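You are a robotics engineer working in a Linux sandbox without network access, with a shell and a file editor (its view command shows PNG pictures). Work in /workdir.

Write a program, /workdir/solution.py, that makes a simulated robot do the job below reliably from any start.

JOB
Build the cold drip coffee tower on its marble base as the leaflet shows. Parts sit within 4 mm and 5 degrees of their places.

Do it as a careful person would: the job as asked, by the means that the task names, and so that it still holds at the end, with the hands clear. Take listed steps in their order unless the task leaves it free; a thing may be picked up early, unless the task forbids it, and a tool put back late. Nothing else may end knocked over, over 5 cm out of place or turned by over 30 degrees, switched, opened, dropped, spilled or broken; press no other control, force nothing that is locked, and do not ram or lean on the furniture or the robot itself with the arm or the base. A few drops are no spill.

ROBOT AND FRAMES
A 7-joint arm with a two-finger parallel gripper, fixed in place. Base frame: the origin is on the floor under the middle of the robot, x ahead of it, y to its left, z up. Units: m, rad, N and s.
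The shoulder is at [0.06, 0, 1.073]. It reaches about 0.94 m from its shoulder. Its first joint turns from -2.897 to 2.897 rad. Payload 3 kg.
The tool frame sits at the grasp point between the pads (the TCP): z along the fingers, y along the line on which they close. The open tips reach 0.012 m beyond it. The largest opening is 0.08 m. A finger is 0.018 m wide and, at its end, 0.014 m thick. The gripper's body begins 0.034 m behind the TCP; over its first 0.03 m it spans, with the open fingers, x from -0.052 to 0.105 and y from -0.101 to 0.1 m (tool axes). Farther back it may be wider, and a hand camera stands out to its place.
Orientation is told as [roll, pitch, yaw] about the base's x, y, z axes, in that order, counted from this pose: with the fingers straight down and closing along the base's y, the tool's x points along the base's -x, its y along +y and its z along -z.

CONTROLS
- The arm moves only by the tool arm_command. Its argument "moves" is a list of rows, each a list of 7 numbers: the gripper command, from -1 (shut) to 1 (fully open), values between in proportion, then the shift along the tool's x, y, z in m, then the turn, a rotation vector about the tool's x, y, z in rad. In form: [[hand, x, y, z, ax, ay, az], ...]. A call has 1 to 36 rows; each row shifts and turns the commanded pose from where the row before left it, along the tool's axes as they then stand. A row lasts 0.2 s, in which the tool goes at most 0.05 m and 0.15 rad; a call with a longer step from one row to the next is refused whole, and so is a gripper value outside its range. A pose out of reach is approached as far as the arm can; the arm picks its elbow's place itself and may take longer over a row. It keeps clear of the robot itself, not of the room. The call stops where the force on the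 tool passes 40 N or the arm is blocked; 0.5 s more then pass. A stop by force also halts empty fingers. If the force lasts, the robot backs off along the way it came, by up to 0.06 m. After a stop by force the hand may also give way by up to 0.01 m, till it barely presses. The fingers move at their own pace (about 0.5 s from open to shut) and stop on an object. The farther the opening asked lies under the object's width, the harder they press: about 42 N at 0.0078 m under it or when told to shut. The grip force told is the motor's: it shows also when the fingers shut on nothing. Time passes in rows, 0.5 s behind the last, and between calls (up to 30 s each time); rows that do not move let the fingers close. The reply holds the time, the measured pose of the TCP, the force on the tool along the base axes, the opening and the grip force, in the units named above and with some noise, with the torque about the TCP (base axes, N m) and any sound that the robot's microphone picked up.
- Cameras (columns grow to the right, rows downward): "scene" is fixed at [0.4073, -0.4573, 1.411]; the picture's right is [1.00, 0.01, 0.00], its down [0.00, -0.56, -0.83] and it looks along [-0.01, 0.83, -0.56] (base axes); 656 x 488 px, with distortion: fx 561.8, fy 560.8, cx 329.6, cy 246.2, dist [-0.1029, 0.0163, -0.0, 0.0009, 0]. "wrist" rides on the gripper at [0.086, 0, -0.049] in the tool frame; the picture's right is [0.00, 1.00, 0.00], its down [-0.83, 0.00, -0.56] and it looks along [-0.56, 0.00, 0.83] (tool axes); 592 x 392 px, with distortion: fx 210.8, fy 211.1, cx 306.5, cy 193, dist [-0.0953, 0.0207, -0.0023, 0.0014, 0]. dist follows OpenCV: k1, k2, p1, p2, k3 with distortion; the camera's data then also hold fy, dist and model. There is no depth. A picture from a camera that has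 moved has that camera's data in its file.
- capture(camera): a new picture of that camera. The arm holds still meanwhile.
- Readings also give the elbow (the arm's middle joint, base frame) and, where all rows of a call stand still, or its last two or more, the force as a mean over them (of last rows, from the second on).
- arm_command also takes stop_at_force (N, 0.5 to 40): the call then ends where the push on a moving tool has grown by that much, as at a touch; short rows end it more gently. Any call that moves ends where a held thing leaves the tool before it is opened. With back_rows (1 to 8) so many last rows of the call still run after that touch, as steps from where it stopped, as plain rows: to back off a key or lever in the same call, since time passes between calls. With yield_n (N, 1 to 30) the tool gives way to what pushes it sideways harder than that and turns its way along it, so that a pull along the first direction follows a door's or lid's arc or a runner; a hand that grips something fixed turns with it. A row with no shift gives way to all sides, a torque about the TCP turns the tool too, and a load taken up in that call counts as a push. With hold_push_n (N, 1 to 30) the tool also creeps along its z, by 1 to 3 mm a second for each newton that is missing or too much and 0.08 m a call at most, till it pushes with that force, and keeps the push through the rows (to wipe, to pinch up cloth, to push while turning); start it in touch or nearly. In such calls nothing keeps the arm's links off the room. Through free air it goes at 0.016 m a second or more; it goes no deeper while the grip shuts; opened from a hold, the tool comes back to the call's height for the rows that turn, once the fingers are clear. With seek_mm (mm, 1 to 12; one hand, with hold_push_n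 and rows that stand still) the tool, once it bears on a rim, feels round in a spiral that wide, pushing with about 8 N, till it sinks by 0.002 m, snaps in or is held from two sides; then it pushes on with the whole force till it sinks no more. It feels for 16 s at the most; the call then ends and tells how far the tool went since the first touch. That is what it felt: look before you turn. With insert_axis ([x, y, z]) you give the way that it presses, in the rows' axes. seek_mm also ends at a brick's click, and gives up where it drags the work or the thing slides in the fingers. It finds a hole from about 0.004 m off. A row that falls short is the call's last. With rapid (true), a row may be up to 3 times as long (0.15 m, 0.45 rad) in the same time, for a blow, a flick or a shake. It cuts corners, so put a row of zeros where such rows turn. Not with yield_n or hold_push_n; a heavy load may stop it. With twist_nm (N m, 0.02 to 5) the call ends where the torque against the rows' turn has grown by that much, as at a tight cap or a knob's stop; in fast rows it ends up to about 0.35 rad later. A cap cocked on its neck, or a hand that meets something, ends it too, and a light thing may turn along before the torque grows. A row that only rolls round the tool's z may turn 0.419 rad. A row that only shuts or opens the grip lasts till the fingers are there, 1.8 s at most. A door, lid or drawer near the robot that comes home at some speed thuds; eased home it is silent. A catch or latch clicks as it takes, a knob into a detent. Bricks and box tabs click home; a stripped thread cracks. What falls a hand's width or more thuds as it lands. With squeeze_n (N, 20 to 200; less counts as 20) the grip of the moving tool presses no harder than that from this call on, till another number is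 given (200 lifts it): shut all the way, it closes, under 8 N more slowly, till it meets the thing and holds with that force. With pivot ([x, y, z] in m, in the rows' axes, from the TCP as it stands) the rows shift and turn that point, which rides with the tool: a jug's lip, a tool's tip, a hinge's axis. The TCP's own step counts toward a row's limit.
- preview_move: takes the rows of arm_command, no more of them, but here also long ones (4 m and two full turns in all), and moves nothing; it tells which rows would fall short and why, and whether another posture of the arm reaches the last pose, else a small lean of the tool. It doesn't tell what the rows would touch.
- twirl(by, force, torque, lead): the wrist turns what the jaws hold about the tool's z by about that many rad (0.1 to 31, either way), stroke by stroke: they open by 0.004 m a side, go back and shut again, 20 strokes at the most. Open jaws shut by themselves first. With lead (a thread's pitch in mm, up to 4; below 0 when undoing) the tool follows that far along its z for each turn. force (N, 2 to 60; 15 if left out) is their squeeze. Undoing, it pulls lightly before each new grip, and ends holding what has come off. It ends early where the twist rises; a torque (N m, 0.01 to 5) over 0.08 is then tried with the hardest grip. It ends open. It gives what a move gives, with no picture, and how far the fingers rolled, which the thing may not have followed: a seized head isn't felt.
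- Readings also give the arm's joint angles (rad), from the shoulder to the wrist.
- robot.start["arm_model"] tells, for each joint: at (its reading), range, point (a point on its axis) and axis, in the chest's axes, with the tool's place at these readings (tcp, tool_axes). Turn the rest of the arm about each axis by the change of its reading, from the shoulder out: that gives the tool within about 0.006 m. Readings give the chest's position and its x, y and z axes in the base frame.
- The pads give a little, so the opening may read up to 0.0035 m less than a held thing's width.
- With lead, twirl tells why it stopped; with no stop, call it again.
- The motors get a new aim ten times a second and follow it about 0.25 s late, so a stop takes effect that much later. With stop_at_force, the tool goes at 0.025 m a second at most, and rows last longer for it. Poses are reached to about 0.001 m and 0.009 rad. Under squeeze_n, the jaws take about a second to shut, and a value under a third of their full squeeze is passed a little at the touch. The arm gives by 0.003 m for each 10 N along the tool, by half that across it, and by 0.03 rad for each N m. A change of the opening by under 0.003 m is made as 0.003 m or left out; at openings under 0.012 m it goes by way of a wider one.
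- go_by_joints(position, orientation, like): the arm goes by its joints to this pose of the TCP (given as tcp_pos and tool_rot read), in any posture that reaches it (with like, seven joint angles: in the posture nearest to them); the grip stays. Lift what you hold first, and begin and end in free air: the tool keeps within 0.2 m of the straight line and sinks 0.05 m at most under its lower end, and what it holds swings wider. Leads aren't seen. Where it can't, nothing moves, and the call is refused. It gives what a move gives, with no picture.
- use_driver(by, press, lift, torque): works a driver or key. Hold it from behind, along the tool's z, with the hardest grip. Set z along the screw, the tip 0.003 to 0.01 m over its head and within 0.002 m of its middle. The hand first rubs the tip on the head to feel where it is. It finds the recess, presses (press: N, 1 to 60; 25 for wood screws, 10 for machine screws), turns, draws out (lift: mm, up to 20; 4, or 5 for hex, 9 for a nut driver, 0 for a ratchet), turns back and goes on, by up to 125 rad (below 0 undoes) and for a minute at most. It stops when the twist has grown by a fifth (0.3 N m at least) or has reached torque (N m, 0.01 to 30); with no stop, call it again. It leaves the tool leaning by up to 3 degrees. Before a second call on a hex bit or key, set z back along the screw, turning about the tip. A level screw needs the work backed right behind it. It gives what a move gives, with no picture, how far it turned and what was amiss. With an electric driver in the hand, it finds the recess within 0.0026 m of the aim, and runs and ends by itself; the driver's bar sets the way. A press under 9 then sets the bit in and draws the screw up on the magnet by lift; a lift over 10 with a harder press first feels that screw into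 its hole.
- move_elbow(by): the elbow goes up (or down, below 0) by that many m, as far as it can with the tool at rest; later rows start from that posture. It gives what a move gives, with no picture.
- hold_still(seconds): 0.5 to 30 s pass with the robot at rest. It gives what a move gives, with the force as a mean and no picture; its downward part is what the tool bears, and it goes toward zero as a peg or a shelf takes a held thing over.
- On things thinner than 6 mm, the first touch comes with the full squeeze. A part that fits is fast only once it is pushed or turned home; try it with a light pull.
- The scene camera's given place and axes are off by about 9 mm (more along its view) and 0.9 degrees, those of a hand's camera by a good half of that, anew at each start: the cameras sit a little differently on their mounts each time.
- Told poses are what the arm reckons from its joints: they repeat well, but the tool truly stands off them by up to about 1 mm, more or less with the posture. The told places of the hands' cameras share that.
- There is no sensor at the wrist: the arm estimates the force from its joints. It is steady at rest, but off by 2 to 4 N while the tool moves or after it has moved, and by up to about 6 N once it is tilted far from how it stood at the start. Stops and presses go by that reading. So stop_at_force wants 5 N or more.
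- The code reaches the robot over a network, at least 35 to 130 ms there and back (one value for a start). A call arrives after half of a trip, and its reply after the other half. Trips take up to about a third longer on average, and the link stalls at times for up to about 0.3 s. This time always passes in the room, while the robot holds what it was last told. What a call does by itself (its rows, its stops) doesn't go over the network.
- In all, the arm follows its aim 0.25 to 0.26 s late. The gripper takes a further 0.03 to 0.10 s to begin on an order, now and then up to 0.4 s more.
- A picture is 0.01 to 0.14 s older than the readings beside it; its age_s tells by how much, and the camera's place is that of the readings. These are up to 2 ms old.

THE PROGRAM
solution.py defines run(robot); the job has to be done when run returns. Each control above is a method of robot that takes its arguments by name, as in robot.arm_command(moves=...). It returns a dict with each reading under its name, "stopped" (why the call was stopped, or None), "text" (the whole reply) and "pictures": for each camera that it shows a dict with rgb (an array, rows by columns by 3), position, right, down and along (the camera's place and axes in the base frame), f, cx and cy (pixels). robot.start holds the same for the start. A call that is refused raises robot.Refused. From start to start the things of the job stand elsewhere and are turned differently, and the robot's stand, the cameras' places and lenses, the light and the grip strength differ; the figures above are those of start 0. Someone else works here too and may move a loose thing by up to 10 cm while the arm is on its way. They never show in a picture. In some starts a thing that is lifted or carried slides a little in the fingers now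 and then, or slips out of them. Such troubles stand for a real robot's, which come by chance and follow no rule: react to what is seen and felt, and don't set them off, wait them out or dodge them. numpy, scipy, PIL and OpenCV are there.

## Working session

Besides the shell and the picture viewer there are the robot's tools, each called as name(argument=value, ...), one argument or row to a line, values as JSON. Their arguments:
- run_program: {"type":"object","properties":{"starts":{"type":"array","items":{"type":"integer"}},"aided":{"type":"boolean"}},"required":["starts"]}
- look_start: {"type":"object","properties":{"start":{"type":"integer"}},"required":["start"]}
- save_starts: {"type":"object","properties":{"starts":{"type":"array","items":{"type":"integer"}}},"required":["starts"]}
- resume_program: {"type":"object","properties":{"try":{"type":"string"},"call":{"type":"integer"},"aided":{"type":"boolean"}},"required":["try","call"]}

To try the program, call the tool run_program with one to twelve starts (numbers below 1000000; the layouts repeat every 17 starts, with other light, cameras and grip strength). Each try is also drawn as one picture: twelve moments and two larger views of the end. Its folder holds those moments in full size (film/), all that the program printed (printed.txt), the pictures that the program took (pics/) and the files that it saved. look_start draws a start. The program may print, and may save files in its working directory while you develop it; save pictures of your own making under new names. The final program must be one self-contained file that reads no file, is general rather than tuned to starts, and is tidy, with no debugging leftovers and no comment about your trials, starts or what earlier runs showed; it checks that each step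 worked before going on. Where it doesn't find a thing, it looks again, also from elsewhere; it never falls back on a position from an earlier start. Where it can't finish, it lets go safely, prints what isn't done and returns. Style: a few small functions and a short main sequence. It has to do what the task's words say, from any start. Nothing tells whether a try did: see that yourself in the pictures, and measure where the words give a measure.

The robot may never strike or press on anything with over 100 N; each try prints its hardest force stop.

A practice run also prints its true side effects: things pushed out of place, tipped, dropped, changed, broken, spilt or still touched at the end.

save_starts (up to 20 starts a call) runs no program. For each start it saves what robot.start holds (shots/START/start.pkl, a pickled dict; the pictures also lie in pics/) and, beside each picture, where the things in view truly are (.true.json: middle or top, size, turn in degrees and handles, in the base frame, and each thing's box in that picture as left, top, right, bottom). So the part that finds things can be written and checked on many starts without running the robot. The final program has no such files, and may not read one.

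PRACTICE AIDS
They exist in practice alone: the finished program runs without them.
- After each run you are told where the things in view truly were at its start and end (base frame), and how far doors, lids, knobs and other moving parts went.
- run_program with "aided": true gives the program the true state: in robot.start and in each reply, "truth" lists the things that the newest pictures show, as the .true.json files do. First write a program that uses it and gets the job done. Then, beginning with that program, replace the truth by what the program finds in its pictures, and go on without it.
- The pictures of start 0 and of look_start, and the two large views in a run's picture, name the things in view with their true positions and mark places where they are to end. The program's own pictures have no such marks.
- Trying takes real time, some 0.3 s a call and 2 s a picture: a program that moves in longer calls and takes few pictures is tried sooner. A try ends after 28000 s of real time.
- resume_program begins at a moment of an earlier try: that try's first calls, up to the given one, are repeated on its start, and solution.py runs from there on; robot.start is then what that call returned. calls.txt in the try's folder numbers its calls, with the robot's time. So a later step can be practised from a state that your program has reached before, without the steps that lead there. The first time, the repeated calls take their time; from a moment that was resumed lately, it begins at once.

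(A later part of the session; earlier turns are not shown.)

```bash
cd /workdir; cat src/b_vision.py
```

```text
# ---------------------------------------------------------------- seeing

def sample(image, uv):
    return cv2.remap(image, uv.astype(np.float32), None, cv2.INTER_LINEAR)


class View:
    """A wrist picture and the tool's pose and opening when it was taken."""

    def __init__(self, picture, tool, opening, mount):
        self.lens, self.tool = {k: picture[k] for k in ("f", "fy", "cx", "cy", "dist")}, tool
        self.mount = mount      # shared by all views, so that calibrating it corrects them all
        self.rgb = cv2.GaussianBlur(picture["rgb"].astype(np.float32), (0, 0), 0.5)
        self.gx, self.gy = (cv2.Scharr(self.rgb, -1, *d) / 32 for d in ((1, 0), (0, 1)))
        self.open = np.zeros(self.rgb.shape[:2], np.float32)
        self.open[3:int(picture["cy"] + 0.78 * picture["fy"]), 3:-3] = 1
        for low, high in hand_boxes(opening)[:6]:
            corners = self.project(out_of(tool, np.array(list(product(*zip(low - MM, high + MM))))))
            cv2.fillConvexPoly(self.open, cv2.convexHull(np.rint(corners).astype(np.int32)), 0)

    @property
    def camera(self):
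        return self.tool @ self.mount

    def project(self, P):
        Q = into(self.camera, P)
        x, y = (np.clip(Q[..., i] / np.maximum(Q[..., 2], 1e-4), -2.5, 2.5) for i in (0, 1))
        k1, k2, p1, p2, k3 = self.lens["dist"]
        r = x * x + y * y
        scale = 1 + r * (k1 + r * (k2 + r * k3))
        u = x * scale + 2 * p1 * x * y + p2 * (r + 2 * x * x)
        v = y * scale + 2 * p2 * x * y + p1 * (r + 2 * y * y)
        return np.stack([self.lens["f"] * u + self.lens["cx"], self.lens["fy"] * v + self.lens["cy"]], -1)

    def shows(self, uv):
        return sample(self.open, uv.reshape(len(uv), -1, 2)).reshape(uv.shape[:-1]) > 0.99

    def colours(self, table):
        """How far each pixel has each of the kit's colours, judged against the table top."""
        uv = self.project(table)
        wood = np.median(sample(self.rgb, uv)[self.shows(uv)], 0)
        red, light, blue = np.moveaxis(np.log((self.rgb + 10) / (wood + 10)), -1, 0)
        red, blue = red - light, blue - light

        def ramp(value, none, full):
            return np.clip((value - none) / (full - none), 0, 1)
        brass = ramp(blue, -0.12, -0.45) * ramp(red, 0.22, 0.14) * ramp(light, -0.9, -0.6)
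        return {"pale": ramp(red, -0.05, -0.12) * ramp(blue, 0.04, 0.13) * ramp(light, -1.3, -0.9),
                "dark": ramp(light, -0.15, -0.4) * ramp(red, -0.08, -0.02) * ramp(red, 0.6, 0.4) * (1 - brass),
                "black": ramp(light, -0.4, -1.0) * ramp(red, 0.12, 0.04),
                "wood": ramp(abs(red), 0.1, 0.06) * ramp(abs(blue), 0.16, 0.1) * ramp(light, -0.5, -0.3),
                "red": ramp(red, 0.4, 0.7), "brass": brass}


def hidden(P, view, scene):
    """Which points lie behind an opaque part, as the camera sees them."""
    ray = view.camera[:3, 3] - P
    along = np.minimum(np.geomspace(1.5 * MM, 0.3, 36) / norm(ray, axis=1, keepdims=True), 1)
    Q = P[:, None] + ray[:, None] * along[..., None]
    low, high = Q.min((0, 1)), Q.max((0, 1))
    behind = np.zeros(len(P), bool)
    for part in scene:
        T = part.pose(view.tool)
        size = part.shape.blocks.sum(1).max() + part.shape.height * np.sin(tilt(T))
        if part.shape.opaque and norm((T[:3, 3] - np.clip(T[:3, 3], low, high))[:2]) < size:
            behind |= part.shape.contains(into(T, Q)).any(1)
    return behind


def scan(part, pivot, view, scene, offsets):
    """Edge strength across the part's visible outline, and the outline's shift (px) per
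    unit of twist of the part about the pivot and of the camera."""
    T, camera = part.pose(view.tool), view.camera
    outline = part.shape.outline(into(T, camera[:3, 3]))
    P, tangent = out_of(T, outline[:, :3]), outline[:, 3:] @ T[:3, :3].T
    uv = view.project(P)
    seen = view.shows(uv)
    if seen.any():
        seen[seen] = ~hidden(P[seen], view, {part, *scene})
    if not seen.any():
        return np.zeros((0, len(offsets))), np.zeros((0, 12))
    P, tangent, uv = P[seen], tangent[seen], uv[seen]
    slope = np.stack([view.project(P + d) - uv for d in np.eye(3) * 1e-5], -1) / 1e-5
    along = unit(np.einsum("nij,nj->ni", slope, tangent))
    across = along[:, ::-1] * [1, -1]
    at = uv[:, None] + offsets[:, None] * across[:, None]
    gx, gy = (cv2.remap(g, at.astype(np.float32), None, cv2.INTER_CUBIC) for g in (view.gx, view.gy))
    edge, skew = (norm(gx * d[:, :1, None] + gy * d[:, 1:, None], axis=2) for d in (across, along))
    pull = np.einsum("ni,nij->nj", across, slope)
    by_part, by_camera = (np.c_[pull @ F[:3, :3], np.cross(P - F[:3, 3], pull) @ F[:3, :3]] for F in (pivot, camera))
    return np.sqrt(np.maximum(edge ** 2 - 2 * skew ** 2, 0)) * view.shows(at), np.c_[by_part, -by_camera]


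def scan_all(group, views, scene, span):
    """A group of parts moves as one: about the TCP if it is held, else about its first part."""
    offsets = np.arange(-2 * span, 2 * span + 1) / 2
    scans = [scan(part, view.tool if part.held else group[0].T, view, scene, offsets)
             for part in group for view in views]
    return offsets, *map(np.vstack, zip(*scans))


def nudge(group, d):
    pivot = np.eye(4) if group[0].held else group[0].T
    for part in group:
        part.T = pivot @ twist(d) @ inv(pivot) @ part.T


def saturate(edge):
    return edge ** 2 / (edge ** 2 + 36)


def nearest_edges(offsets, edge, width):
    """For each outline point the offset and strength of the best edge within about width."""
    left, mid, right = edge[:, :-2], edge[:, 1:-1], edge[:, 2:]
    peak = (mid > left) & (mid >= right)
    place = offsets[1:-1] + peak * 0.25 * (right - left) / np.maximum(2 * mid - left - right, 1e-6)
    strength = peak * saturate(mid) * np.sqrt(mid / (mid.max(1, keepdims=True) + 1e-6))
    best = np.arange(len(edge)), (strength * np.exp(-0.5 * (place / width) ** 2)).argmax(1)
    return place[best], strength[best]


def snap(group, views, scene, sigma):
    """Moves the group, by a few sigma at most, to where its outline meets the most edges."""
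    J = scan_all(group, views, scene, 1)[2][:, :6]
    if len(J) < 12:
        return
    span = int(np.clip(3 * norm(J * sigma, axis=1).max(), 4, 45))
    _, edge, J = scan_all(group, views, scene, span)
    noise = np.r_[np.zeros((1, 6)), np.random.default_rng(0).uniform(-2.5, 2.5, (900, 6))] * sigma
    best = np.zeros(6)
    for scale in (1, 0.3, 0.1):
        blurred = gaussian_filter1d(saturate(edge), 1 + scale * span / 8, axis=1)
        trial = best + scale * noise
        column = np.clip(np.rint(2 * (trial @ J[:, :6].T + span)).astype(int), 0, 4 * span)
        merit = blurred[np.arange(len(J)), column].mean(1) - 0.003 * norm(trial / (sigma + 1e-9), axis=1) ** 2
        best = trial[merit.argmax()]
    nudge(group, best)


def refine(group, views, scene, sigma, camera_sigma=(0,) * 6, widths=(1.5, 1, 0.7)):
    """Least-squares fit of the outline to the edges; sigma says how far each of the six
    freedoms may stray. Returns the share of the outline that then lies on edges."""
    sigma, total = np.r_[sigma, camera_sigma], np.zeros(12)
    for width in widths:
        offsets, edge, J = scan_all(group, views, scene, int(2 * width + 1.7))
        if len(J) < 12:
            return np.nan
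        miss, strength = nearest_edges(offsets, edge, width)
        J, step = J * sigma, np.zeros(12)
        for _ in range(5):
            near = 1 / (1 + ((miss - J @ step) / (0.6 * width)) ** 2)
            weighted = J.T * strength * near * min(1, 60 * len(views) / len(J))
            step = np.linalg.solve(weighted @ J + np.eye(12), weighted @ miss - total)
        total += step
        nudge(group, (step * sigma)[:6])
        views[0].mount[:] = views[0].mount @ twist((step * sigma)[6:])
    return np.mean(strength * near)


def leeway(shift, lift, tip=0.0, turn=0.0):
    return np.array([shift * MM, shift * MM, lift * MM, tip, tip, turn])


def measure(group, views, scene, sigma):
    snap(group, views, scene, sigma)
    return refine(group, views, scene, sigma)


def support_in(view, group, scene):
    """The share of the group's outline that lies on edges in one view; nan if it is out of sight."""
    return refine(group, [view], scene, np.zeros(6), widths=[0.7])


class Map:
    """The views' colours, projected onto level planes over the table."""
    STEP = 3 * MM

    def __init__(self, views, centre, size, table):
        self.views, self.layers = views, {}
        reach = self.STEP * np.arange(-int(size / self.STEP), int(size / self.STEP) + 1)
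        self.cells = np.stack(np.meshgrid(centre[0] + reach, centre[1] + reach, 0, indexing="ij"), -1)[:, :, 0]
        self.colours = [view.colours(table) for view in views]

    def layer(self, colour, z):
        if z not in self.layers:
            P = self.cells + UP * (TABLE + z)
            sums, count = dict.fromkeys(self.colours[0], 0), 0.02
            for view, colours in zip(self.views, self.colours):
                uv, ray = view.project(P), view.camera[:3, 3] - P
                weight = view.shows(uv) * (ray[..., 2] / norm(ray, axis=-1)) ** 3
                sums, count = {c: sums[c] + weight * sample(colours[c], uv) for c in sums}, count + weight
            self.layers[z] = {c: (sums[c] / count).astype(np.float32) for c in sums}
        return self.layers[z][colour]

    def likeness(self, shape, yaw):
        total = 0
        for colour, weight, points in shape.paint:
            cell = np.rint(out_of(upright((0, 0, 0), yaw), points)[:, :2] / self.STEP).astype(int)
            half = abs(cell).max()
            kernel = np.zeros((2 * half + 1, 2 * half + 1), np.float32)
            np.add.at(kernel, tuple((cell + half).T), weight / len(cell))
            total = total + cv2.filter2D(self.layer(colour, round(points[0, 2] / 0.006) * 0.006), -1, kernel)
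        return total / sum(max(weight, 0) for _, weight, _ in shape.paint)

    def guesses(self, shape, count):
        """The places whose colours are most like the shape's, each with its likeness."""
        yaws = np.arange(0, np.pi, np.radians(4)) if shape.profile is None else [0.0]
        maps = np.array([self.likeness(shape, yaw) for yaw in yaws])
        on_table = np.clip(cv2.blur(self.layer("wood", 0), (61, 61)) / 0.25, 0, 1)
        best = maps.max(0) * on_table
        peak = (best == maximum_filter(best, int(shape.blocks[0, 1:].sum() / self.STEP) + 5)) & (best > 0.12)
        cells = sorted(zip(*np.nonzero(peak)), key=lambda cell: -best[cell])[:count]
        return [(best[c], Part(shape, upright(self.cells[c] + UP * TABLE, yaws[maps[:, c[0], c[1]].argmax()])))
                for c in cells]

    def bare(self, P):
        """Whether the table top was seen at these places."""
        return sample(self.layer("wood", 0), (P - self.cells[0, 0])[..., 1::-1] / self.STEP) > 0.2


def find(chart, wanted, known, tries=4):
    """Looks for the wanted shapes on the chart, apart from the known parts."""
    found = []
    for shape in dict.fromkeys(wanted):
        for likeness, part in chart.guesses(shape, KIT.count(shape) + tries):
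            views = sorted(chart.views, key=lambda view: apart(view.camera, part.T))[:5]
            support = measure([part], views, [p for p in known if p.shape is not RACK], leeway(4, 1, turn=0.04))
            if support > 0.24:
                found.append((support * likeness, part))
    parts, wanted = [], list(wanted)
    for _, part in sorted(found, key=lambda item: -item[0]):
        free = all(p.shape.gap(into(p.T, part.T[:3, 3])) > part.shape.blocks[0, 2] / 2
                   for p in parts + known if p.shape in KIT)
        if part.shape in wanted and free:
            wanted.remove(part.shape)
            parts.append(part)
    return parts


def rack_under(posts):
    """The rack, from its row of posts; its y axis points away from the robot."""
    feet = np.array([post.T[:3, 3] for post in posts])
    middle = feet.mean(0)
    back = np.cross(UP, np.linalg.svd((feet - middle) * [1, 1, 0])[2][0])
    back *= np.sign(back @ (middle - SHOULDER))
    return Part(RACK, upright([*(middle - 27 * MM * back)[:2], TABLE], heading(back) - np.pi / 2))


def backdrop(chart, rack, parts):
    """Slabs that fence off whatever stands behind the parts, such as the leaflets."""
    grid = out_of(rack.T, lattice((-1.2, -0.2, 0), (1.2, 0.45, 0), 0.005)[:, :, 0])
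    bare = chart.bare(grid)
    own = np.any([part.shape.gap(into(part.T, grid)) < 8 * MM for part in [rack, *parts]], 0)
    fronts = []
    for table, taken in zip(bare[::6], (~bare & ~own)[::6]):
        covered = np.nonzero(np.convolve(taken, np.ones(16), "valid") > 15.5)[0]
        fronts.append(covered[0] if len(covered) and table[:covered[0]].sum() > 8 else len(table))
    return [Part(BACKDROP, frame(row[front], rack.T[:3, :3]) @ twist([0, 0, 0, -0.19, 0, 0]) @ frame([0, 60 * MM, 0]))
            for row, front in zip(grid[::6], median_filter(fronts, 5)) if front < len(row)]
```

```bash
cd /workdir; cat src/c_planning.py src/d_arm.py
```

```text
# ---------------------------------------------------------------- planning

UPPER_ARM, FOREARM, STRETCH = 0.3266, 0.3928, 0.706


def arm_joints(T):
    """Elbow, wrist and flange for this tool pose, with the elbow up."""
    axis = T[:3, 2]
    wrist = flange = T[:3, 3] - 0.207 * axis
    for _ in range(3):
        d, line = norm(wrist - SHOULDER), unit(wrist - SHOULDER)
        along = min((UPPER_ARM ** 2 - FOREARM ** 2 + d * d) / (2 * d), UPPER_ARM)
        elbow = SHOULDER + along * line + np.sqrt(UPPER_ARM ** 2 - along ** 2) * unit(UP - line * line[2])
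        wrist = flange - 0.088 * unit(flange - elbow - axis * (axis @ (flange - elbow)))
    return elbow, wrist, flange


def coordinates(T):
    """Radius, azimuth, height, yaw from the azimuth, lean and roll of a tool pose."""
    roll, pitch, yaw = Rotation.from_matrix(T[:3, :3] * [-1, 1, -1]).as_euler("xyz")
    azimuth = heading(T[:3, 3] - SHOULDER)
    return np.array([norm((T[:3, 3] - SHOULDER)[:2]), azimuth, T[2, 3], wrap(yaw - azimuth, -2.35), -pitch, roll])


def from_coordinates(c):
    return tool_pose(polar(*c[:3]), c[1] + c[3], c[4], c[5])


def reachable(T):
    _, wrist, flange = arm_joints(T)
    outward = (flange - wrist)[:2] @ (flange - SHOULDER)[:2] > 0
    return outward and 0.24 < norm(wrist - SHOULDER) < STRETCH and -1.65 < coordinates(T)[3] < 3.15


def raised(T, height):
    """The pose lifted by this much, and drawn in as far as the arm's reach demands."""
    T = frame(UP * height) @ T
    arm = arm_joints(T)[1] - SHOULDER
    excess = norm(arm[:2]) - np.sqrt(max(STRETCH ** 2 - arm[2] ** 2, 0.04))
    return frame(-unit(arm * [1, 1, 0]) * max(excess, 0)) @ T


@lru_cache
def hand_points(opening):
    """Points on the skin of the hand; the fourth column is 1 on the fingers."""
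    points = []
    for i, (low, high) in enumerate(hand_boxes(opening)):
        P = lattice(low, high, 9 * MM if high[2] > -50 * MM else 20 * MM).reshape(-1, 3)
        P = P[((P == high) | (P == low) & [True, True, False]).any(1)]
        points.append(np.c_[P, np.full(len(P), i < 6)])
    return np.vstack(points)


def arm_spheres(T):
    elbow, wrist, flange = arm_joints(T)
    left, back = np.cross(unit(flange - wrist), T[:3, 2]), unit(elbow - wrist)
    links = [(elbow, wrist, 0.062, 14), (wrist, flange, 0.06, 4), (flange, T[:3, 3] - 0.14 * T[:3, 2], 0.05, 4),
             (wrist + 0.08 * left, wrist + 0.07 * left + 0.14 * back, 0.056, 6)]
    return np.vstack([np.c_[np.linspace(a, b, n), np.full(n, r)] for a, b, r, n in links])


def clearance(T, opening, scene, load=None, touched=()):
    """Least distance of the hand, the arm and its load from the scene. Each thing counts as
    solid down to the table; the fingers may come close to those that are to be touched."""
    hand, spheres = hand_points(opening), arm_spheres(T)
    P = np.r_[spheres[:, :3], out_of(T, hand[:, :3])]
    if load is not None:
        P = np.r_[P, out_of(T @ load.T, load.shape.edges[::2, :3] * [1, 1, 0])]
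    radius, close = np.zeros(len(P)), np.ones(len(P), bool)
    radius[:len(spheres)] = spheres[:, 3]
    close[:len(spheres) + len(hand)] = np.r_[np.zeros(len(spheres)), hand[:, 3]]
    room = min(0.04, (P[~close, 2] - TABLE).min())
    for part in scene:
        bound = part.shape.blocks.sum(1).max() + part.shape.height * np.sin(tilt(part.T)) + room + radius
        near = (P[:, 2] - radius < part.top + room + 0.01) & (abs(P[:, 0] - part.T[0, 3]) < bound)
        near &= (abs(P[:, 1] - part.T[1, 3]) < bound) & ~(close & (part in touched))
        if near.any():
            Q = into(part.T, P[near])
            gap, above = part.shape.gap(Q), Q[:, 2] - part.shape.height
            distance = np.hypot(np.maximum(gap, 0), np.maximum(above, 0)) + np.minimum(np.maximum(gap, above), 0)
            room = min(room, (distance - radius[near]).min())
    return room


def column_clearance(T, opening, scene, load, touched, enough):
    """Clearance at a working pose and on the way up from it."""
    if not (reachable(T) and reachable(frame(UP * 0.04) @ T)):
        return -1.0
    room = clearance(T, opening, scene, None, touched)
    for height in (0.04, 0.08, 0.12, 0.17, 0.23, 0.3):
        above = raised(T, height)
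        if room > enough and (height == 0.04 or apart(above, T) > MM):
            room = min(room, clearance(above, opening, [p for p in scene if p not in touched], load))
    return room


def best_pose(poses, room_at):
    """Of (awkwardness, pose) pairs the one that best trades comfort against clearance,
    with its clearance. room_at(pose, enough) may stop early once it falls under enough."""
    ample, worth = 14 * MM, 4 / (14 * MM)
    best, best_room, best_merit = None, -1.0, -np.inf
    for awkward, pose in sorted(poses, key=lambda item: item[0]):
        enough = max((best_merit + awkward) / worth, 0)
        if enough >= ample:
            break
        room = room_at(pose, enough)
        if room > enough:
            best, best_room, best_merit = pose, room, min(room, ample) * worth - awkward
    return best, best_room


def awkwardness(T):
    turn, lean = coordinates(T)[3:5]
    return 0.12 * turn ** 2 + 1.5 * abs(lean)


def grip_poses(part):
    grip = GRIPS[part.shape]
    leans = [lean for lean in np.arange(-4, 5) * 0.15 if abs(lean) <= grip.lean + 0.01]
    for turn, lean, side in product(np.radians(np.arange(0, 360, 10)), leans, (1, -1) if grip.offset else (0,)):
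        if part.shape is not SHELF or abs(np.cos(turn)) > 0.7:
            yaw = heading(part.T[:3, 0]) + turn
            height = (grip.tips + 12 * np.cos(lean) + 9 * abs(np.sin(lean))) * MM
            aside = side * grip.offset * MM * np.array([-np.sin(yaw), np.cos(yaw), 0])
            yield tool_pose(part.T[:3, 3] + UP * height + aside, yaw, lean)


def plan_placing(load, goal, scene, enough=0.0):
    """The tool pose that puts the held part at the goal, and its clearance."""
    turns = (0, np.pi) if load.shape is SHELF else np.radians(np.arange(0, 360, 15))
    poses = [goal @ upright((0, 0, 0), turn) @ inv(load.T) for turn in turns]
    touched = [p for p in scene if p.shape in KIT and p.shape.gap(into(p.T, goal[:3, 3])) < 0 or load.shape is SHELF
               and p.shape is POST and apart(p.T, goal) < 0.09]
    opening = GRIPS[load.shape].release * MM
    return best_pose([(awkwardness(T), T) for T in poses],
                     lambda T, least: column_clearance(T, opening, scene, load, touched, max(least, enough)))


def plan_grip(part, goal, scene):
    """A tool pose that grips the part and can also put it at the goal, and its clearance."""
    others = [p for p in scene if p is not part]
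    touched = [part] + [p for p in others if p.shape is RACK and part.shape in (POST, NEEDLE, FINIAL)]

    def room_at(T, enough):
        load = Part(part.shape, inv(T) @ part.T, held=True)
        room = column_clearance(T, GRIPS[part.shape].opening * MM, others + [part], load, touched, enough)
        return room if room <= enough else min(room, plan_placing(load, goal, others, enough)[1])
    return best_pose([(awkwardness(T), T) for T in grip_poses(part)], room_at)


def vantage(T, scene):
    """The pose, raised as far as it takes to keep well clear of the scene."""
    T = raised(T, 0)
    while clearance(T, 0.0, scene) < 0.025:
        T = raised(T, 0.02)
    return T


def between(a, b):
    """Tool poses from coordinates a (left out) to b."""
    out, around, up, turn, lean, roll = b - a
    count = int(max(norm([out, around * max(a[0], b[0]), up]) / 0.045, norm([around + turn, lean, roll]) / 0.14)) + 1
    return [raised(from_coordinates(c), 0) for c in np.linspace(a, b, count + 1)[1:]]


def route(start, goal, opening, scene, load):
    """Up, across at the lowest height that is clear, and down."""
    a, b = coordinates(start), coordinates(goal)
    lowest = max(a[2], b[2]) if apart(start, goal) < 0.03 else max(a[2], b[2], 0.92 + (load.T[2, 3] if load else 0))
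    for level in np.arange(lowest, 1.36, 0.025):
        top_a, top_b = np.r_[a[:2], level, a[3:]], np.r_[b[:2], level, b[3:]]
        across = between(top_a, top_b)
        if all(clearance(T, opening, scene, load) > 0.02 for T in [raised(from_coordinates(top_a), 0), *across]):
            return between(a, top_a) + across + between(top_b, b)[:-1] + [goal]
    raise Trouble("there is no clear way for the arm")


# ---------------------------------------------------------------- moving

SQUEEZE, TOUCH = 30, 8      # N


class Arm:
    """Moves the tool to poses in the base frame and takes wrist pictures."""

    def __init__(self, robot):
        self.robot, self.hand = robot, 1.0
        self.read(robot.start)
        self.aim = self.pose        # the commanded pose
        self.trim = np.zeros(3)     # what has to be added to it to make up for friction
        picture = robot.start["pictures"]["wrist"]
        axes = Rotation.from_matrix(np.c_[picture["right"], picture["down"], picture["along"]])
        self.mount = inv(self.pose) @ frame(picture["position"], axes.as_matrix())

    def read(self, reply):
        roll, pitch, yaw = reply["tool_rot"]
        self.pose = tool_pose(reply["tcp_pos"], yaw, -pitch, roll)
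        self.opening = reply["gripper_width"]
        self.force = np.array(reply["contact_force"])  #D

    def move(self, poses, rest=0, **options):
        """Follows the poses, then rests for some rows. Returns whether nothing stopped it."""
        rows = []
        for pose in poses:
            step, self.aim = inv(self.aim) @ pose, pose
            turn = Rotation.from_matrix(step[:3, :3]).as_rotvec()
            count = int(max(norm(step[:3, 3]) / 0.049, norm(turn) / 0.148)) + 1
            shifts = Rotation.from_rotvec(-np.outer(range(count), turn) / count).apply(step[:3, 3])
            rows += [[*shift / count, *turn / count] for shift in shifts]
        rows = [[self.hand, *map(float, row)] for row in rows + [[0] * 6] * rest]
        for first in range(0, len(rows), 36):
            reply = self.robot.arm_command(moves=rows[first:first + 36], squeeze_n=SQUEEZE, **options)
            self.read(reply)
            if reply["stopped"]:
                D.log("stopped", reply["stopped"], self.force)  #D
                self.aim = self.pose
                return False
        return True

    def go(self, poses):
        """Moves through free air and makes sure of arriving."""
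        for _ in range(4):
            free = self.move(poses, rest=2)
            miss = inv(poses[-1]) @ self.pose
            shift, turn = norm(miss[:3, 3]), Rotation.from_matrix(miss[:3, :3]).magnitude()
            if free and shift < 2 * MM and turn < 0.02:
                return
            D.log("miss", shift * 1000, turn, coordinates(poses[-1]), coordinates(self.pose))  #D
            self.aim, poses = self.pose, poses[-1:]
            if not free or shift > 0.02:
                break
        raise Trouble("the arm did not get where it was sent")

    def settle(self, pose, tip):
        """Brings tip, a point in the tool frame, exactly where the pose has it. The joints
        stick on tiny corrections, so the same short approach is repeated with a new trim."""
        aside = frame(2 * MM * (UP + unit(np.cross(UP, pose[:3, 3] - SHOULDER))))
        self.trim = np.zeros(3)
        for attempt in range(6):
            self.move([aside @ frame(self.trim) @ pose, frame(self.trim) @ pose], stop_at_force=TOUCH)
            miss = out_of(self.pose, tip) - out_of(pose, tip)
            D.step(self, pose, tip)  #D
            if norm(miss[:2]) < (0.25 + 0.05 * attempt) * MM:
                break
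            self.trim -= 0.8 * np.clip(miss, -1.5 * MM, 1.5 * MM)
        self.trim[2] = self.aim[2, 3] - self.pose[2, 3]

    def lower(self, poses):
        """Steps down through the poses. Returns whether nothing was in the way."""
        for pose in poses:
            free = self.move([frame(self.trim) @ pose], stop_at_force=TOUCH)
            D.step(self, pose, None)  #D
            if not free or self.pose[2, 3] - pose[2, 3] > 1.8 * MM:
                return False
        return True

    def grip(self, opening):
        self.hand = float(np.clip(opening / 0.04 - 1, -1, 1))
        self.move([], rest=3)

    def look(self):
        picture = self.robot.capture(camera="wrist")["pictures"]["wrist"]
        return View(picture, self.pose, self.opening, self.mount)
```

```bash
cd /workdir; cat src/e_job.py; cat dev/build.py dev/dbg.py dev/off.py dev/brief.sh
```

```text
# ---------------------------------------------------------------- the job

SIDESTEPS = [MM * r * np.array([np.cos(a), np.sin(a), 0]) for r, count in ((0, 2), (1, 4), (2, 6))
             for a in np.arange(count) * 2 * np.pi / count + r]
FILTER_DROP = 11 * MM       # the fingers have no room to take the filter any deeper into the cup


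def column(T, top, bottom, step):
    """Poses straight above T, from height top (left out) down to bottom."""
    count = max(int(np.ceil((top - bottom) / step)), 1)
    return [frame(UP * height) @ T for height in np.linspace(top, bottom, count + 1)[1:]]


class Bench:
    """The arm, and what it has seen of the things on the table."""

    def __init__(self, robot):
        self.arm = Arm(robot)
        self.tower, self.loose, self.fixed, self.load = [], [], [], None
        scene = robot.start["pictures"]["scene"]
        watched = scene["position"] + scene["along"] * (TABLE + 0.02 - scene["position"][2]) / scene["along"][2]
        self.azimuth = heading(watched - SHOULDER)      # of the middle of the work top
        self.table = np.array([[polar(r, self.azimuth + a, TABLE) for a in np.arange(-0.6, 0.6, 0.02)]
                               for r in np.arange(0.42, 0.7, 0.01)])

    @property
    def scene(self):
        return self.tower + self.loose + self.fixed

    @property
    def solids(self):
        """What may hide something from the camera."""
        return self.tower + self.loose + ([self.load] if self.load else [])

    @property
    def missing(self):
        return list((Counter(KIT) - Counter(part.shape for part in self.solids)).elements())

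    def view_from(self, pose):
        self.arm.go(route(self.arm.pose, pose, round(self.arm.opening, 3), self.scene, self.load))
        return self.arm.look()

    def tour(self, poses):
        """Pictures from these poses, taken with the fingers shut."""
        self.arm.hand = -1.0
        poses = [vantage(pose, self.scene) for pose in poses]
        return [self.view_from(pose) for pose in poses if reachable(pose)]

    def survey(self, turn=0.0):
        """Pictures of the whole work top."""
        side = 1 if wrap(coordinates(self.arm.pose)[1] - self.azimuth) < 0 else -1
        stops = [(0.49, a, -0.3) for a in (-0.75, -0.25, 0.25, 0.75)]
        stops += [(0.66, a, -0.15) for a in (0.7, 0.35, 0, -0.35, -0.7)]
        return self.tour([from_coordinates([r, self.azimuth + side * a - turn / 8, 1.06, turn, lean, 0])
                          for r, a, lean in stops])

    def look_around(self, place):
        """Pictures of one place from several sides."""
        yaws = heading(place - SHOULDER) + np.array([-1.1, 0, 1.1, 2.2])
        return self.tour([tool_pose([*place[:2], 0.96], yaw, -0.1) for yaw in yaws])

    def chart(self, views):
        return Map(views, polar(0.6, self.azimuth, 0), 0.66, self.table)


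def calibrate(bench, views):
    """Finds the base, and from more views of it how the camera sits on the hand."""
    stops = [(0, 1.0, 0, 0), (0, 0.92, 1.3, 0), (0.04, 0.93, 0, -0.35),
             (0, 0.92, 0, 0), (0, 0.92, -1.3, 0), (-0.05, 0.93, 0, 0.25)]
    for _, base in bench.chart(views).guesses(BASE, 1):
        radius, azimuth = coordinates(base.T)[:2]
        more = bench.tour([from_coordinates([radius + out, azimuth, z, turn, lean, 0]) for out, z, turn, lean in stops])
        support = refine([base], views + more, [], leeway(10, 5, 0, 0.1), [0.005] * 3 + [0.012] * 3,
                         (8, 8, 5, 3, 2, 1, 0.7, 0.7))
        D.log("calibrated", support, D.err(base), bench.arm.mount[:3, 3] * 1000)  #D
        if support > 0.35:
            bench.tower = [base]


def update(bench, chart):
    """Forgets the parts that are gone from their places, and looks for all that are missing."""
    for part in list(bench.loose):
        supports = [support_in(view, [part], bench.solids) for view in chart.views if apart(view.camera, part.T) < 0.25]
        D.log(" still", part.shape.name, np.array(supports), D.err(part))  #D
        if len(supports) > 2 and np.max(supports) < 0.18:
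            bench.loose.remove(part)
    found = find(chart, bench.missing, bench.scene)
    bench.loose += found
    D.log("found", [(p.shape.name, D.err(p)) for p in found], "missing", [s.name for s in bench.missing])  #D


def search(bench, place=None):
    """Looks for what is missing: near the place if one is given, then all over, from two sides."""
    if place is not None:
        update(bench, bench.chart(bench.look_around(place)))
    for turn in (0.8, -0.8):
        if bench.missing:
            update(bench, bench.chart(bench.survey(turn)))


def take_stock(bench):
    for turn in (0, 0.8, -0.8):
        views = bench.survey(turn)
        calibrate(bench, views)
        if bench.tower:
            break
    else:
        raise Trouble("the base was not found")
    chart = bench.chart(views)
    update(bench, chart)
    search(bench)
    posts = [part for part in bench.loose if part.shape is POST]
    if len(posts) < 2:
        raise Trouble("the posts were not found")
    rack = rack_under(posts)
    bench.fixed = [rack] + backdrop(chart, rack, bench.scene)


def check_hold(bench):
    """Makes sure that the fingers still have the part between them."""
    shape = bench.load.shape
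    if not 0.55 < bench.arm.opening / (GRIPS[shape].width * MM) < 1.35:
        bench.load = None
        raise Trouble(f"the {shape.name} is not in the fingers")


def pick(bench, part, grip):
    arm, rule, views = bench.arm, GRIPS[part.shape], []
    hold = inv(part.T) @ grip
    above = part.shape.height - rule.tips * MM
    arm.hand = rule.opening / 40 - 1
    for height in (0.08, 0.018):
        views.append(bench.view_from(raised(part.T @ hold, above + height)))
        measure([part], views, bench.solids, leeway(2, 0.7, turn=0.02))
        support = support_in(views[-1], [part], bench.solids)
        D.log(" seen", support, D.err(part))  #D
        if not support > 0.22:
            bench.loose.remove(part)
            raise Trouble(f"the {part.shape.name} is not where it was")
    bench.loose.remove(part)
    arm.settle(raised(part.T @ hold, above + 0.012), np.zeros(3))
    if not arm.lower(column(part.T @ hold, above + 0.012, 0, 6 * MM)):
        raise Trouble(f"something is in the way to the {part.shape.name}")
    arm.grip(0)
    D.log(" width", arm.opening, arm.force)  #D
    bench.load = Part(part.shape, inv(arm.pose) @ part.T, held=True)
    check_hold(bench)
    arm.move([frame(UP * 0.035) @ arm.aim], stop_at_force=15)
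    check_hold(bench)


def measure_load(bench, view):
    """The held part mostly sits as it was gripped, but it may have slid."""
    check_hold(bench)
    load, slid = bench.load, replace(bench.load)
    before = load.T  #D
    steady = refine([load], [view], [], np.array([0.7 * MM, 0.7 * MM, 0.5 * MM, 0.004, 0.005, 0.01]))
    moved = measure([slid], [view], [], np.array([3 * MM, 0.7 * MM, 3 * MM, 0.01, 0.06, 0.02]))
    D.log(" held", steady, D.err(load, view.tool), D.change(before, load.T), "|", moved, D.change(before, slid.T))  #D
    if moved > 1.2 * steady:
        D.log(" SLID", D.err(slid, view.tool))  #D
        load.T = slid.T


def sink(bench, goal, depth, hole=None):
    """Lowers the held part onto the goal, which lies depth under the first rim, and returns
    how far above it the part stopped. Under that rim it makes for a second hole, if given."""
    arm, load = bench.arm, bench.load
    pose, top = goal @ inv(load.T), depth + 3 * MM
    bottom = FILTER_DROP if load.shape is FILTER and depth else -6 * MM
    arm.settle(frame(UP * top) @ pose, load.T[:3, 3])
    shift = np.zeros(3) if hole is None else (hole - goal[:3, 3]) * [1, 1, 0]
    arm.lower([frame(shift * (T[2, 3] - pose[2, 3] < depth - 6 * MM)) @ T for T in column(pose, top, bottom, 2.5 * MM)])
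    above = (arm.pose @ load.T)[2, 3] - goal[2, 3]
    D.log(" down", above * 1000, D.err(load, arm.pose), arm.force)  #D
    check_hold(bench)
    return above


def let_go(bench):
    """Opens the fingers and draws them up clear of the part."""
    arm, shape = bench.arm, bench.load.shape
    arm.move([frame(UP * (arm.pose[2, 3] - arm.aim[2, 3])) @ arm.aim])
    arm.grip(GRIPS[shape].release * MM)
    if shape is FILTER and arm.pose[2, 3] > TABLE + 0.1:
        arm.grip(0)
    bench.load = None
    arm.move([frame(UP * (shape.height - GRIPS[shape].tips * MM + 0.015)) @ arm.aim], stop_at_force=15)


def facing(bench, goal):
    """The turn of the held part on the goal that leaves the hand the most room."""
    pose, room = plan_placing(bench.load, goal, bench.scene)
    D.log(" placing", room * 1000, pose is not None and coordinates(pose)[3:])  #D
    if pose is None:
        raise Trouble(f"there is no room to set the {bench.load.shape.name} down")
    return inv(goal) @ pose @ bench.load.T


def hover(bench, goal, height):
    view = bench.view_from(raised(goal @ inv(bench.load.T), height))
    measure_load(bench, view)
    return view


def measure_tower(bench, views, parts=()):
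    """Fits the tower as a whole, then these of its parts, which have a little play."""
    measure(bench.tower, views, bench.solids, leeway(1, 0.7, 0, 0.006))
    support = support_in(views[-1], bench.tower, bench.solids)
    D.log(" tower", support, D.err(bench.tower[0]))  #D
    if not support > 0.2:
        raise Trouble("the tower is not where it was")
    for part in parts:
        before = part.T  #D
        refine([part], views, bench.solids, leeway(0.4, 0, 0, 0.005))
        D.log(" under", part.shape.name, D.err(part), D.change(before, part.T))  #D


def place(bench, step):
    arm, tower, depth = bench.arm, bench.tower, step.depth * MM
    spin = facing(bench, seat(step, tower))
    views = [hover(bench, seat(step, tower) @ spin, depth + 0.045)]
    measure_tower(bench, views)
    for sidestep in SIDESTEPS:
        views = [views[0], hover(bench, seat(step, tower) @ spin, depth + 0.009)]
        measure_tower(bench, views, [tower[i] for i in step.on + step.below])
        hole = tower[step.below[0]].T[:3, 3] + sidestep if step.below else None
        above = sink(bench, frame(sidestep) @ seat(step, tower) @ spin, depth, hole)
        if abs(above) < 3.5 * MM or step.shape is FILTER and above < 2 * FILTER_DROP:
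            break
        arm.move([frame(UP * (depth + 0.009 - above)) @ arm.aim], stop_at_force=15)
    else:
        raise Trouble(f"the {step.shape.name} does not go in")
    let_go(bench)
    part = Part(step.shape, seat(step, tower) @ spin)
    views = [bench.view_from(raised(arm.pose, 0.02))]
    measure(tower, views, bench.solids + [part], leeway(1, 0.7, 0, 0.006))
    part.T = seat(step, tower) @ spin
    support = refine([part], views, bench.solids, leeway(0.6, 0, 0, 0.01))
    D.log(" placed", support, D.err(part), D.change(seat(step, tower) @ spin, part.T))  #D
    if not support > 0.2:
        raise Trouble(f"the {step.shape.name} is not seen in its place")
    tower.append(part)


def put_down(bench, goal):
    """Stands the held part on the table, or in the rack."""
    goal = goal @ facing(bench, goal)
    shape = bench.load.shape
    depth = 26 * MM if shape in (POST, NEEDLE, FINIAL) else 0
    hover(bench, goal, depth + 0.02)
    sink(bench, goal, depth)
    let_go(bench)
    bench.loose.append(Part(shape, goal))


def build(bench, step):
    for _ in range(5):
        plans = [(*plan_grip(part, seat(step, bench.tower), bench.scene), part)
                 for part in bench.loose if part.shape is step.shape]
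        grip, room, part = max(plans, key=lambda plan: plan[1], default=(None, 0, None))
        D.log("STEP", len(bench.tower), step.shape.name, room * 1000, grip is not None and coordinates(grip)[3:5])  #D
        if grip is None:
            raise Trouble(f"no {step.shape.name} was found within reach")
        try:
            pick(bench, part, grip)
            return place(bench, step)
        except Trouble as trouble:
            D.log("TROUBLE", trouble)  #D
            recover(bench, part.T)
    raise Trouble(f"the {step.shape.name} could not be set in")


def recover(bench, origin):
    """Puts back what is still held and looks around again."""
    here = bench.arm.pose[:3, 3]
    if bench.load and 0.55 < bench.arm.opening / (GRIPS[bench.load.shape].width * MM) < 1.35:
        put_down(bench, origin)
    bench.load = None
    bench.arm.move([frame(UP * 0.05) @ bench.arm.aim], stop_at_force=15)
    search(bench, here)


def run(robot):
    robot = D.wrap(robot)  #D
    bench = Bench(robot)
    try:
        take_stock(bench)
        for step in STEPS:
            build(bench, step)
        bench.arm.go([raised(bench.arm.pose, 0.06)])
    except Trouble as trouble:
        print(f"Not done: {trouble}")
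    finally:  #D
        D.save()  #D
import glob,sys,re
src=''.join(open(f).read() for f in sorted(glob.glob('/workdir/src/[a-z]_*.py')))
if sys.argv[1:]==['final']:
    src=''.join(l for l in src.splitlines(True) if not l.rstrip().endswith('#D'))
else:
    src=src.replace('\nMM = 0.001',"\nimport sys; sys.path.insert(0,'/workdir/dev')\nfrom dbg import D\nMM = 0.001",1)
open('/workdir/solution.py','w').write(src)
compile(src,'solution.py','exec'); print(len(src.splitlines()),'lines')
import numpy as np,pickle,time
NAME={'filter':'disc'}
def fmt(x):
    if isinstance(x,(float,np.floating)): return f'{x:.3g}' if abs(x)<100 else f'{x:.0f}'
    if isinstance(x,np.ndarray): return '['+' '.join(f'{v:.2f}' if abs(v)<10 else f'{v:.1f}' for v in x.ravel())+']'
    if isinstance(x,(list,tuple)): return '('+' '.join(map(fmt,x))+')'
    return str(x)
class Proxy:
    def __init__(s,r,d): s._r=r; s._d=d; s.start=r.start; s.Refused=r.Refused; d.calls.append(('start',{},r.start)); d.truth=r.start.get('truth',[])
    def __getattr__(s,n):
        f=getattr(s._r,n)
        def g(**k):
            r=f(**k); s._d.calls.append((n,k,r))
            if n=='capture': s._d.truth=r.get('truth',[])
            if r.get('heard'): s._d.log('HEARD',r['heard'])
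            return r
        return g
class Dbg:
    def __init__(s): s.calls=[]; s.truth=[]; s.lines=[]; s.notes=[]; s.echo=False; s.store=True; s.hook=None
    def wrap(s,r): s.calls=[]; s.lines=[]; return Proxy(r,s)
    def log(s,*a):
        l=f'{len(s.calls)-1} '+' '.join(map(fmt,a)); s.lines.append(l)
        if s.echo: print(l,flush=True)
    def err(s,p,tool=None):
        T=p.pose(tool); n=NAME.get(p.shape.name,p.shape.name); h=.036 if n=='base' else p.shape.height
        c=T[:3,3]+T[:3,2]*h/2
        L=[t for t in s.truth if t['name'].split()[-1]==n]
        if not L: return '-'
        t=min(L,key=lambda t:np.linalg.norm(c-t['centre']))
        e=(c-t['centre'])*1000; o='<'+' '.join(f'{v:.1f}' for v in e)
        if n in('base','shelf'): o+=f" y{(np.degrees(np.arctan2(T[1,0],T[0,0]))-t['yaw']+90)%180-90:.1f}"
        if t['tilt']: o+=f" T{t['tilt']}"
        return o+'>'
    def change(s,A,B):
        d=np.linalg.inv(A)@B
        return 'd'+fmt((B[:3,3]-A[:3,3])*1000)+f' tilt {np.degrees(np.arccos(min(1,d[2,2]))):.1f}'
    def step(s,arm,pose,tip):
        t=np.r_[np.zeros(3) if tip is None else tip,1]
        s.log('    .',(arm.pose@t-pose@t)[:3]*1000,arm.trim[:2]*1000,arm.force,f'z={pose[2,3]:.4f}')
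    def save(s):
        if s.store:
            open('log.txt','w').write('\n'.join(s.lines)+'\n'); pickle.dump(s.calls,open('calls.pkl','wb'))
D=Dbg()
import sys,pickle,glob,time,json
sys.path.insert(0,'/workdir/dev')
import numpy as np
from dbg import D
np.set_printoptions(precision=4,suppress=True,linewidth=200)
for f in sorted(glob.glob('/workdir/src/[a-z]_*.py')): exec(compile(open(f).read(),f,'exec'))
from data import survey_run,truth
from core import sheet
NAMES={'base':BASE,'post':POST,'shelf':SHELF,'finial':FINIAL,'carafe':CARAFE,'cup':CUP,'disc':FILTER,'dish':DISH,'bowl':BOWL,'needle':NEEDLE,'lid':LID,'block':RACK}
RM=Rotation.from_matrix(np.array([[0,1,0],[-.827,0,-.5622],[-.5622,0,.827]]).T).as_matrix()
def mkviews(shots,opening=None):
    mount=frame(CAMERA,RM); out=[]
    for t,r in shots:
        p=r['pictures']['wrist']; R=Rotation.from_matrix(np.c_[p['right'],p['down'],p['along']]).as_matrix()
        tool=frame(np.array(p['position'])+[0,0,.0017],R)@inv(frame(CAMERA,RM))
        w=r['state']['gripper_width'] if 'state' in r else (opening or 0.08)
        v=View(p,tool,w,mount); v.raw=p['rgb']; v.tag=t; out.append(v)
    return out
def tparts(things): return [Part(NAMES[t['name'].split()[-1]],upright([*t['centre'][:2],t['foot_top_z'][0]],np.radians(t['yaw']))) for t in things if t['name'].split()[-1] in NAMES]
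def true_parts(i): return tparts([t for L in truth(i%17).values() for t in L])
def overlay(part,view,scene=(),k=4,pad=15,gamma=1):
    T=part.pose(view.tool); E=part.shape.outline(into(T,view.camera[:3,3])); P=out_of(T,E[:,:3]); uv=view.project(P)
    ok=view.shows(uv)&~hidden(P,view,{part,*scene}); h,w=view.raw.shape[:2]
    lo=np.clip(uv.min(0)-pad,0,[w-20,h-20]).astype(int); hi=np.maximum((uv.max(0)+pad).astype(int),lo+20)
    im=cv2.resize(np.ascontiguousarray(view.raw[lo[1]:hi[1],lo[0]:hi[0],::-1]),None,fx=k,fy=k,interpolation=cv2.INTER_CUBIC)
    im=(255*(im/255.)**gamma).astype(np.uint8)
    for p in ((uv-lo+.5)*k-.5)[ok]: cv2.circle(im,(int(p[0]*16),int(p[1]*16)),16,(255,0,255),-1,cv2.LINE_AA,4)
    return im
def load_run(name):
    import os
    d=glob.glob(f'/workdir/runs/{name}')+glob.glob(f'/workdir/runs/{name}_*'); d=d[0]; C=pickle.load(open(d+'/calls.pkl','rb'))
    class R: start=C[0][2]
    job=Bench(R); arm=job.arm; job.dir=d
    def views(n=999):
        V={}
        for i,(nm,k,r) in enumerate(C[1:],1):
            if nm=='capture' and 'wrist' in r['pictures']:
                if len(V)>=n: break
                v=View(r['pictures']['wrist'],arm.pose,arm.opening,arm.mount); v.raw=r['pictures']['wrist']['rgb']; v.truth=r.get('truth',[]); v.i=i; V[i]=v
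            elif 'tcp_pos' in r: arm.read(r)
        return V
    if os.path.exists(d+'/mount.npy'): arm.mount[:]=np.load(d+'/mount.npy')
    else:
        L=list(views(15).values()); base=job.chart(L[:9]).guesses(BASE,1)[0][1]
        refine([base],L[:15],[],leeway(10,5,0,.1),[.005]*3+[.012]*3,(8,8,5,3,2,1,.7,.7)); np.save(d+'/mount.npy',arm.mount)
    return job,views(),C
def near(view,shape,p=None):
    P=[q for q in tparts(view.truth) if q.shape is shape]
    return min(P,key=lambda q:norm(q.T[:3,3]+UP*shape.height/2-(view.tool[:3,3] if p is None else p)))
def episodes(name):
    """(shape, pick views, grip tool pose, held views, placed view) from the log"""
    job,V,C=load_run(name); d=job.dir; out=[]; byname={s.name:s for s in KIT}
    for l in open(d+'/log.txt'):
        w=l.split()
        if len(w)<2 or not w[0].isdigit(): continue
        i=int(w[0])
        if w[1]=='STEP': out.append(dict(shape=byname[w[3]],seen=[],held=[],placed=[],grip=None,n=int(w[2])))
        elif w[1] in('seen','held','placed') and out and i in V and V[i] not in out[-1][w[1]]: out[-1][w[1]].append(V[i])
        elif w[1]=='width' and out: job.arm.read(C[i][2]); out[-1]['grip']=job.arm.pose; out[-1]['width']=job.arm.opening
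    return job,out
def standing(e,z_fixed=True):
    p=near(e['seen'][-1],e['shape']); sc=[q for q in tparts(e['seen'][-1].truth) if apart(q.T,p.T)>.001 and q.shape in KIT]
    refine([p],e['seen'],sc,leeway(1,0 if z_fixed else 1,0,.01)); return p
#!/bin/bash
# events only
for d in "$@"; do echo "== $d"; grep -E 'TROUBLE|SLID|stopped|HEARD|missing \([a-z]|miss [0-9][0-9]|calibrated' /workdir/runs/$d/log.txt | sed 's/found (.*) missing/missing/' | cut -c1-190; done
```

```bash
cd /workdir; cp -r src /workdir/tmp/src_v1; cat dev/m1.py dev/m2.py dev/r5.py dev/p1.py; ls runs/017_start34 runs/016_start3; ls start0/pics
```

```text
from off import *
import collections
runs=sys.argv[1].split(',')
def rows(part,view,scene,width=1.0):
    T=part.pose(view.tool); camera=view.camera; sh=part.shape
    O=sh.outline(into(T,camera[:3,3])); ne=len(sh.edges)
    key=[]
    for j,o in enumerate(O):
        if j<ne: key.append(('c',round(np.hypot(*o[:2])*1000,1),round(o[2]*1000,1)))
        else:
            k=np.searchsorted(sh.profile[:,1],o[2]); key.append(('s',round(sh.profile[k-1,1]*1000),round(sh.profile[k,1]*1000)))
    P=out_of(T,O[:,:3]); uv=view.project(P); seen=view.shows(uv)
    if seen.sum()<5: return None
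    seen[seen]=~hidden(P[seen],view,{part,*scene})
    offs=np.arange(-6,7)/2; edge,J=scan(part,T,view,scene,offs)
    if len(J)<10: return None
    miss,st=nearest_edges(offs,edge,width); O=O[seen]; key=[k for k,s in zip(key,seen) if s]
    rad=unit(O[:,:3]*[1,1,0])
    return key,miss,st,J[:,:6],(J[:,:3]*rad).sum(1),J[:,2]
data=collections.defaultdict(list)
for r in runs:
    job,E=episodes(r)
    for e in E:
        if e['grip'] is None or e['shape'].profile is None or not e['held'] or e['width']<.001: continue
        p=standing(e); sc=[q for q in tparts(e['seen'][-1].truth) if apart(q.T,p.T)>.003 and q.shape in KIT]
        R=[rows(p,v,sc) for v in e['seen']]; data[p.shape.name].append(('stand',[x for x in R if x]))
        load=Part(p.shape,inv(e['grip'])@p.T,True)
        if not GRIPS[p.shape].offset: load.T[1,3]=0
        refine([load],e['held'][:2],[],np.array([.7e-3,1e-3,.2e-3,.004,.002,0]),widths=(2,1.5,1,.7))
        R=[rows(load,v,[]) for v in e['held'][:2]]; data[p.shape.name].append(('held',[x for x in R if x]))
    print(r,flush=True)
pickle.dump(dict(data),open('m1.pkl','wb'))
from off import *
data=pickle.load(open('m1.pkl','rb'))
for name,L in data.items():
    keys=sorted({k for _,R in L for x in R for k in x[0]}); n=2*len(keys); N=n+6*len(L); A=[];b=[];w=[];kk=[];md=[]
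    for j,(mode,R) in enumerate(L):
        sig=np.array([1.5,1.5,.4,0,0,0])*1e-3 if mode=='stand' else np.array([.7e-3,.7e-3,.5e-3,.004,.004,0])
        for key,miss,st,J,dr,dz in R:
            a=np.zeros((len(miss),N)); idx=np.array([keys.index(k) for k in key]); ar=np.arange(len(miss))
            a[ar,2*idx]=dr*1e-3; a[ar,2*idx+1]=dz*1e-3*np.array([k[0]=='c' for k in key]); a[:,n+6*j:n+6*j+6]=J*sig
            A.append(a); b.append(miss); w.append(st*min(1,60/len(miss))); kk.append(idx); md.append(np.full(len(miss),mode=='held'))
    A=np.vstack(A); b,w,kk,md=map(np.concatenate,(b,w,kk,md)); x=np.zeros(N)
    for it in range(20):
        nr=1/(1+((b-A@x)/.6)**2); W=A.T*w*nr; x=np.linalg.solve(W@A+np.eye(N),W@b)
    print(name,len(L)//2)
    for i,k in enumerate(keys):
        m=kk==i; sc=w/ (w.max())
        print('   ',k,f'dr {x[2*i]:.2f} dz {x[2*i+1]:.2f}  n {m.sum()} held {md[m].mean():.2f} near {np.average(nr[m],weights=w[m]+1e-9):.2f} str {sc[m].mean():.2f}')
from off import *
job,V,C=load_run(sys.argv[1]); sv=list(V.values())[:9]; shape={s.name:s for s in KIT}[sys.argv[2]]
D.truth=[t for v in sv for t in v.truth]
chart=job.chart(sv); 
for l,p in chart.guesses(shape,10):
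    e0=D.err(p); views=sorted(sv,key=lambda v:apart(v.camera,p.T))[:5]
    s=measure([p],views,[],leeway(4,1,turn=.04)); print(round(l,2),e0,'->',round(s,2),D.err(p),np.array([support_in(v,[p],[]) for v in views]))
im=np.vstack([np.hstack([sv[i].raw[...,::-1] for i in r]) for r in ((0,1,2),(8,7,6))])
cv2.imwrite('../tmp/a.png',im)
from off import *
W=pickle.load(open('walls.pkl','rb'))
W={k%17:v for k,v in W.items()}
ids=list(map(int,sys.argv[1].split(','))) if len(sys.argv)>1 else range(17)
for i in ids:
    TP=true_parts(i); t0=time.time()
    loose=[p for p in TP if p.shape in KIT and p.shape is not BASE]
    base=[p for p in TP if p.shape is BASE][0]
    rack=rack_under([p for p in TP if p.shape is POST])
    fixed=[rack]+[Part(BACKDROP,T) for T in W[i]]
    tower=[base]; out=[]
    for step in STEPS:
        goal=seat(step,tower); res=[]
        for p in [p for p in loose if p.shape is step.shape]:
            T,room=plan_grip(p,goal,fixed+tower+loose); res.append((room,p,T))
        room,p,T=max(res,key=lambda r:r[0])
        c=coordinates(T) if T is not None else np.zeros(6)
        out.append(f"{step.shape.name[:3]} {room*1000:.0f}" + (f"({np.degrees(c[3]):.0f},{c[4]:.2f})" if room<0.0139 else ''))
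        loose.remove(p); p.T=goal; tower.append(p)
    print(i,f"{time.time()-t0:.0f}s",'; '.join(out),flush=True)
runs/016_start3:
calls.pkl
calls.txt
film
film.png
log.txt
mount.npy
pics
printed.txt
solution.py

runs/017_start34:
calls.pkl
calls.txt
film
film.png
log.txt
pics
printed.txt
solution.py
000_scene.json
000_scene.png
000_wrist.json
000_wrist.png
```

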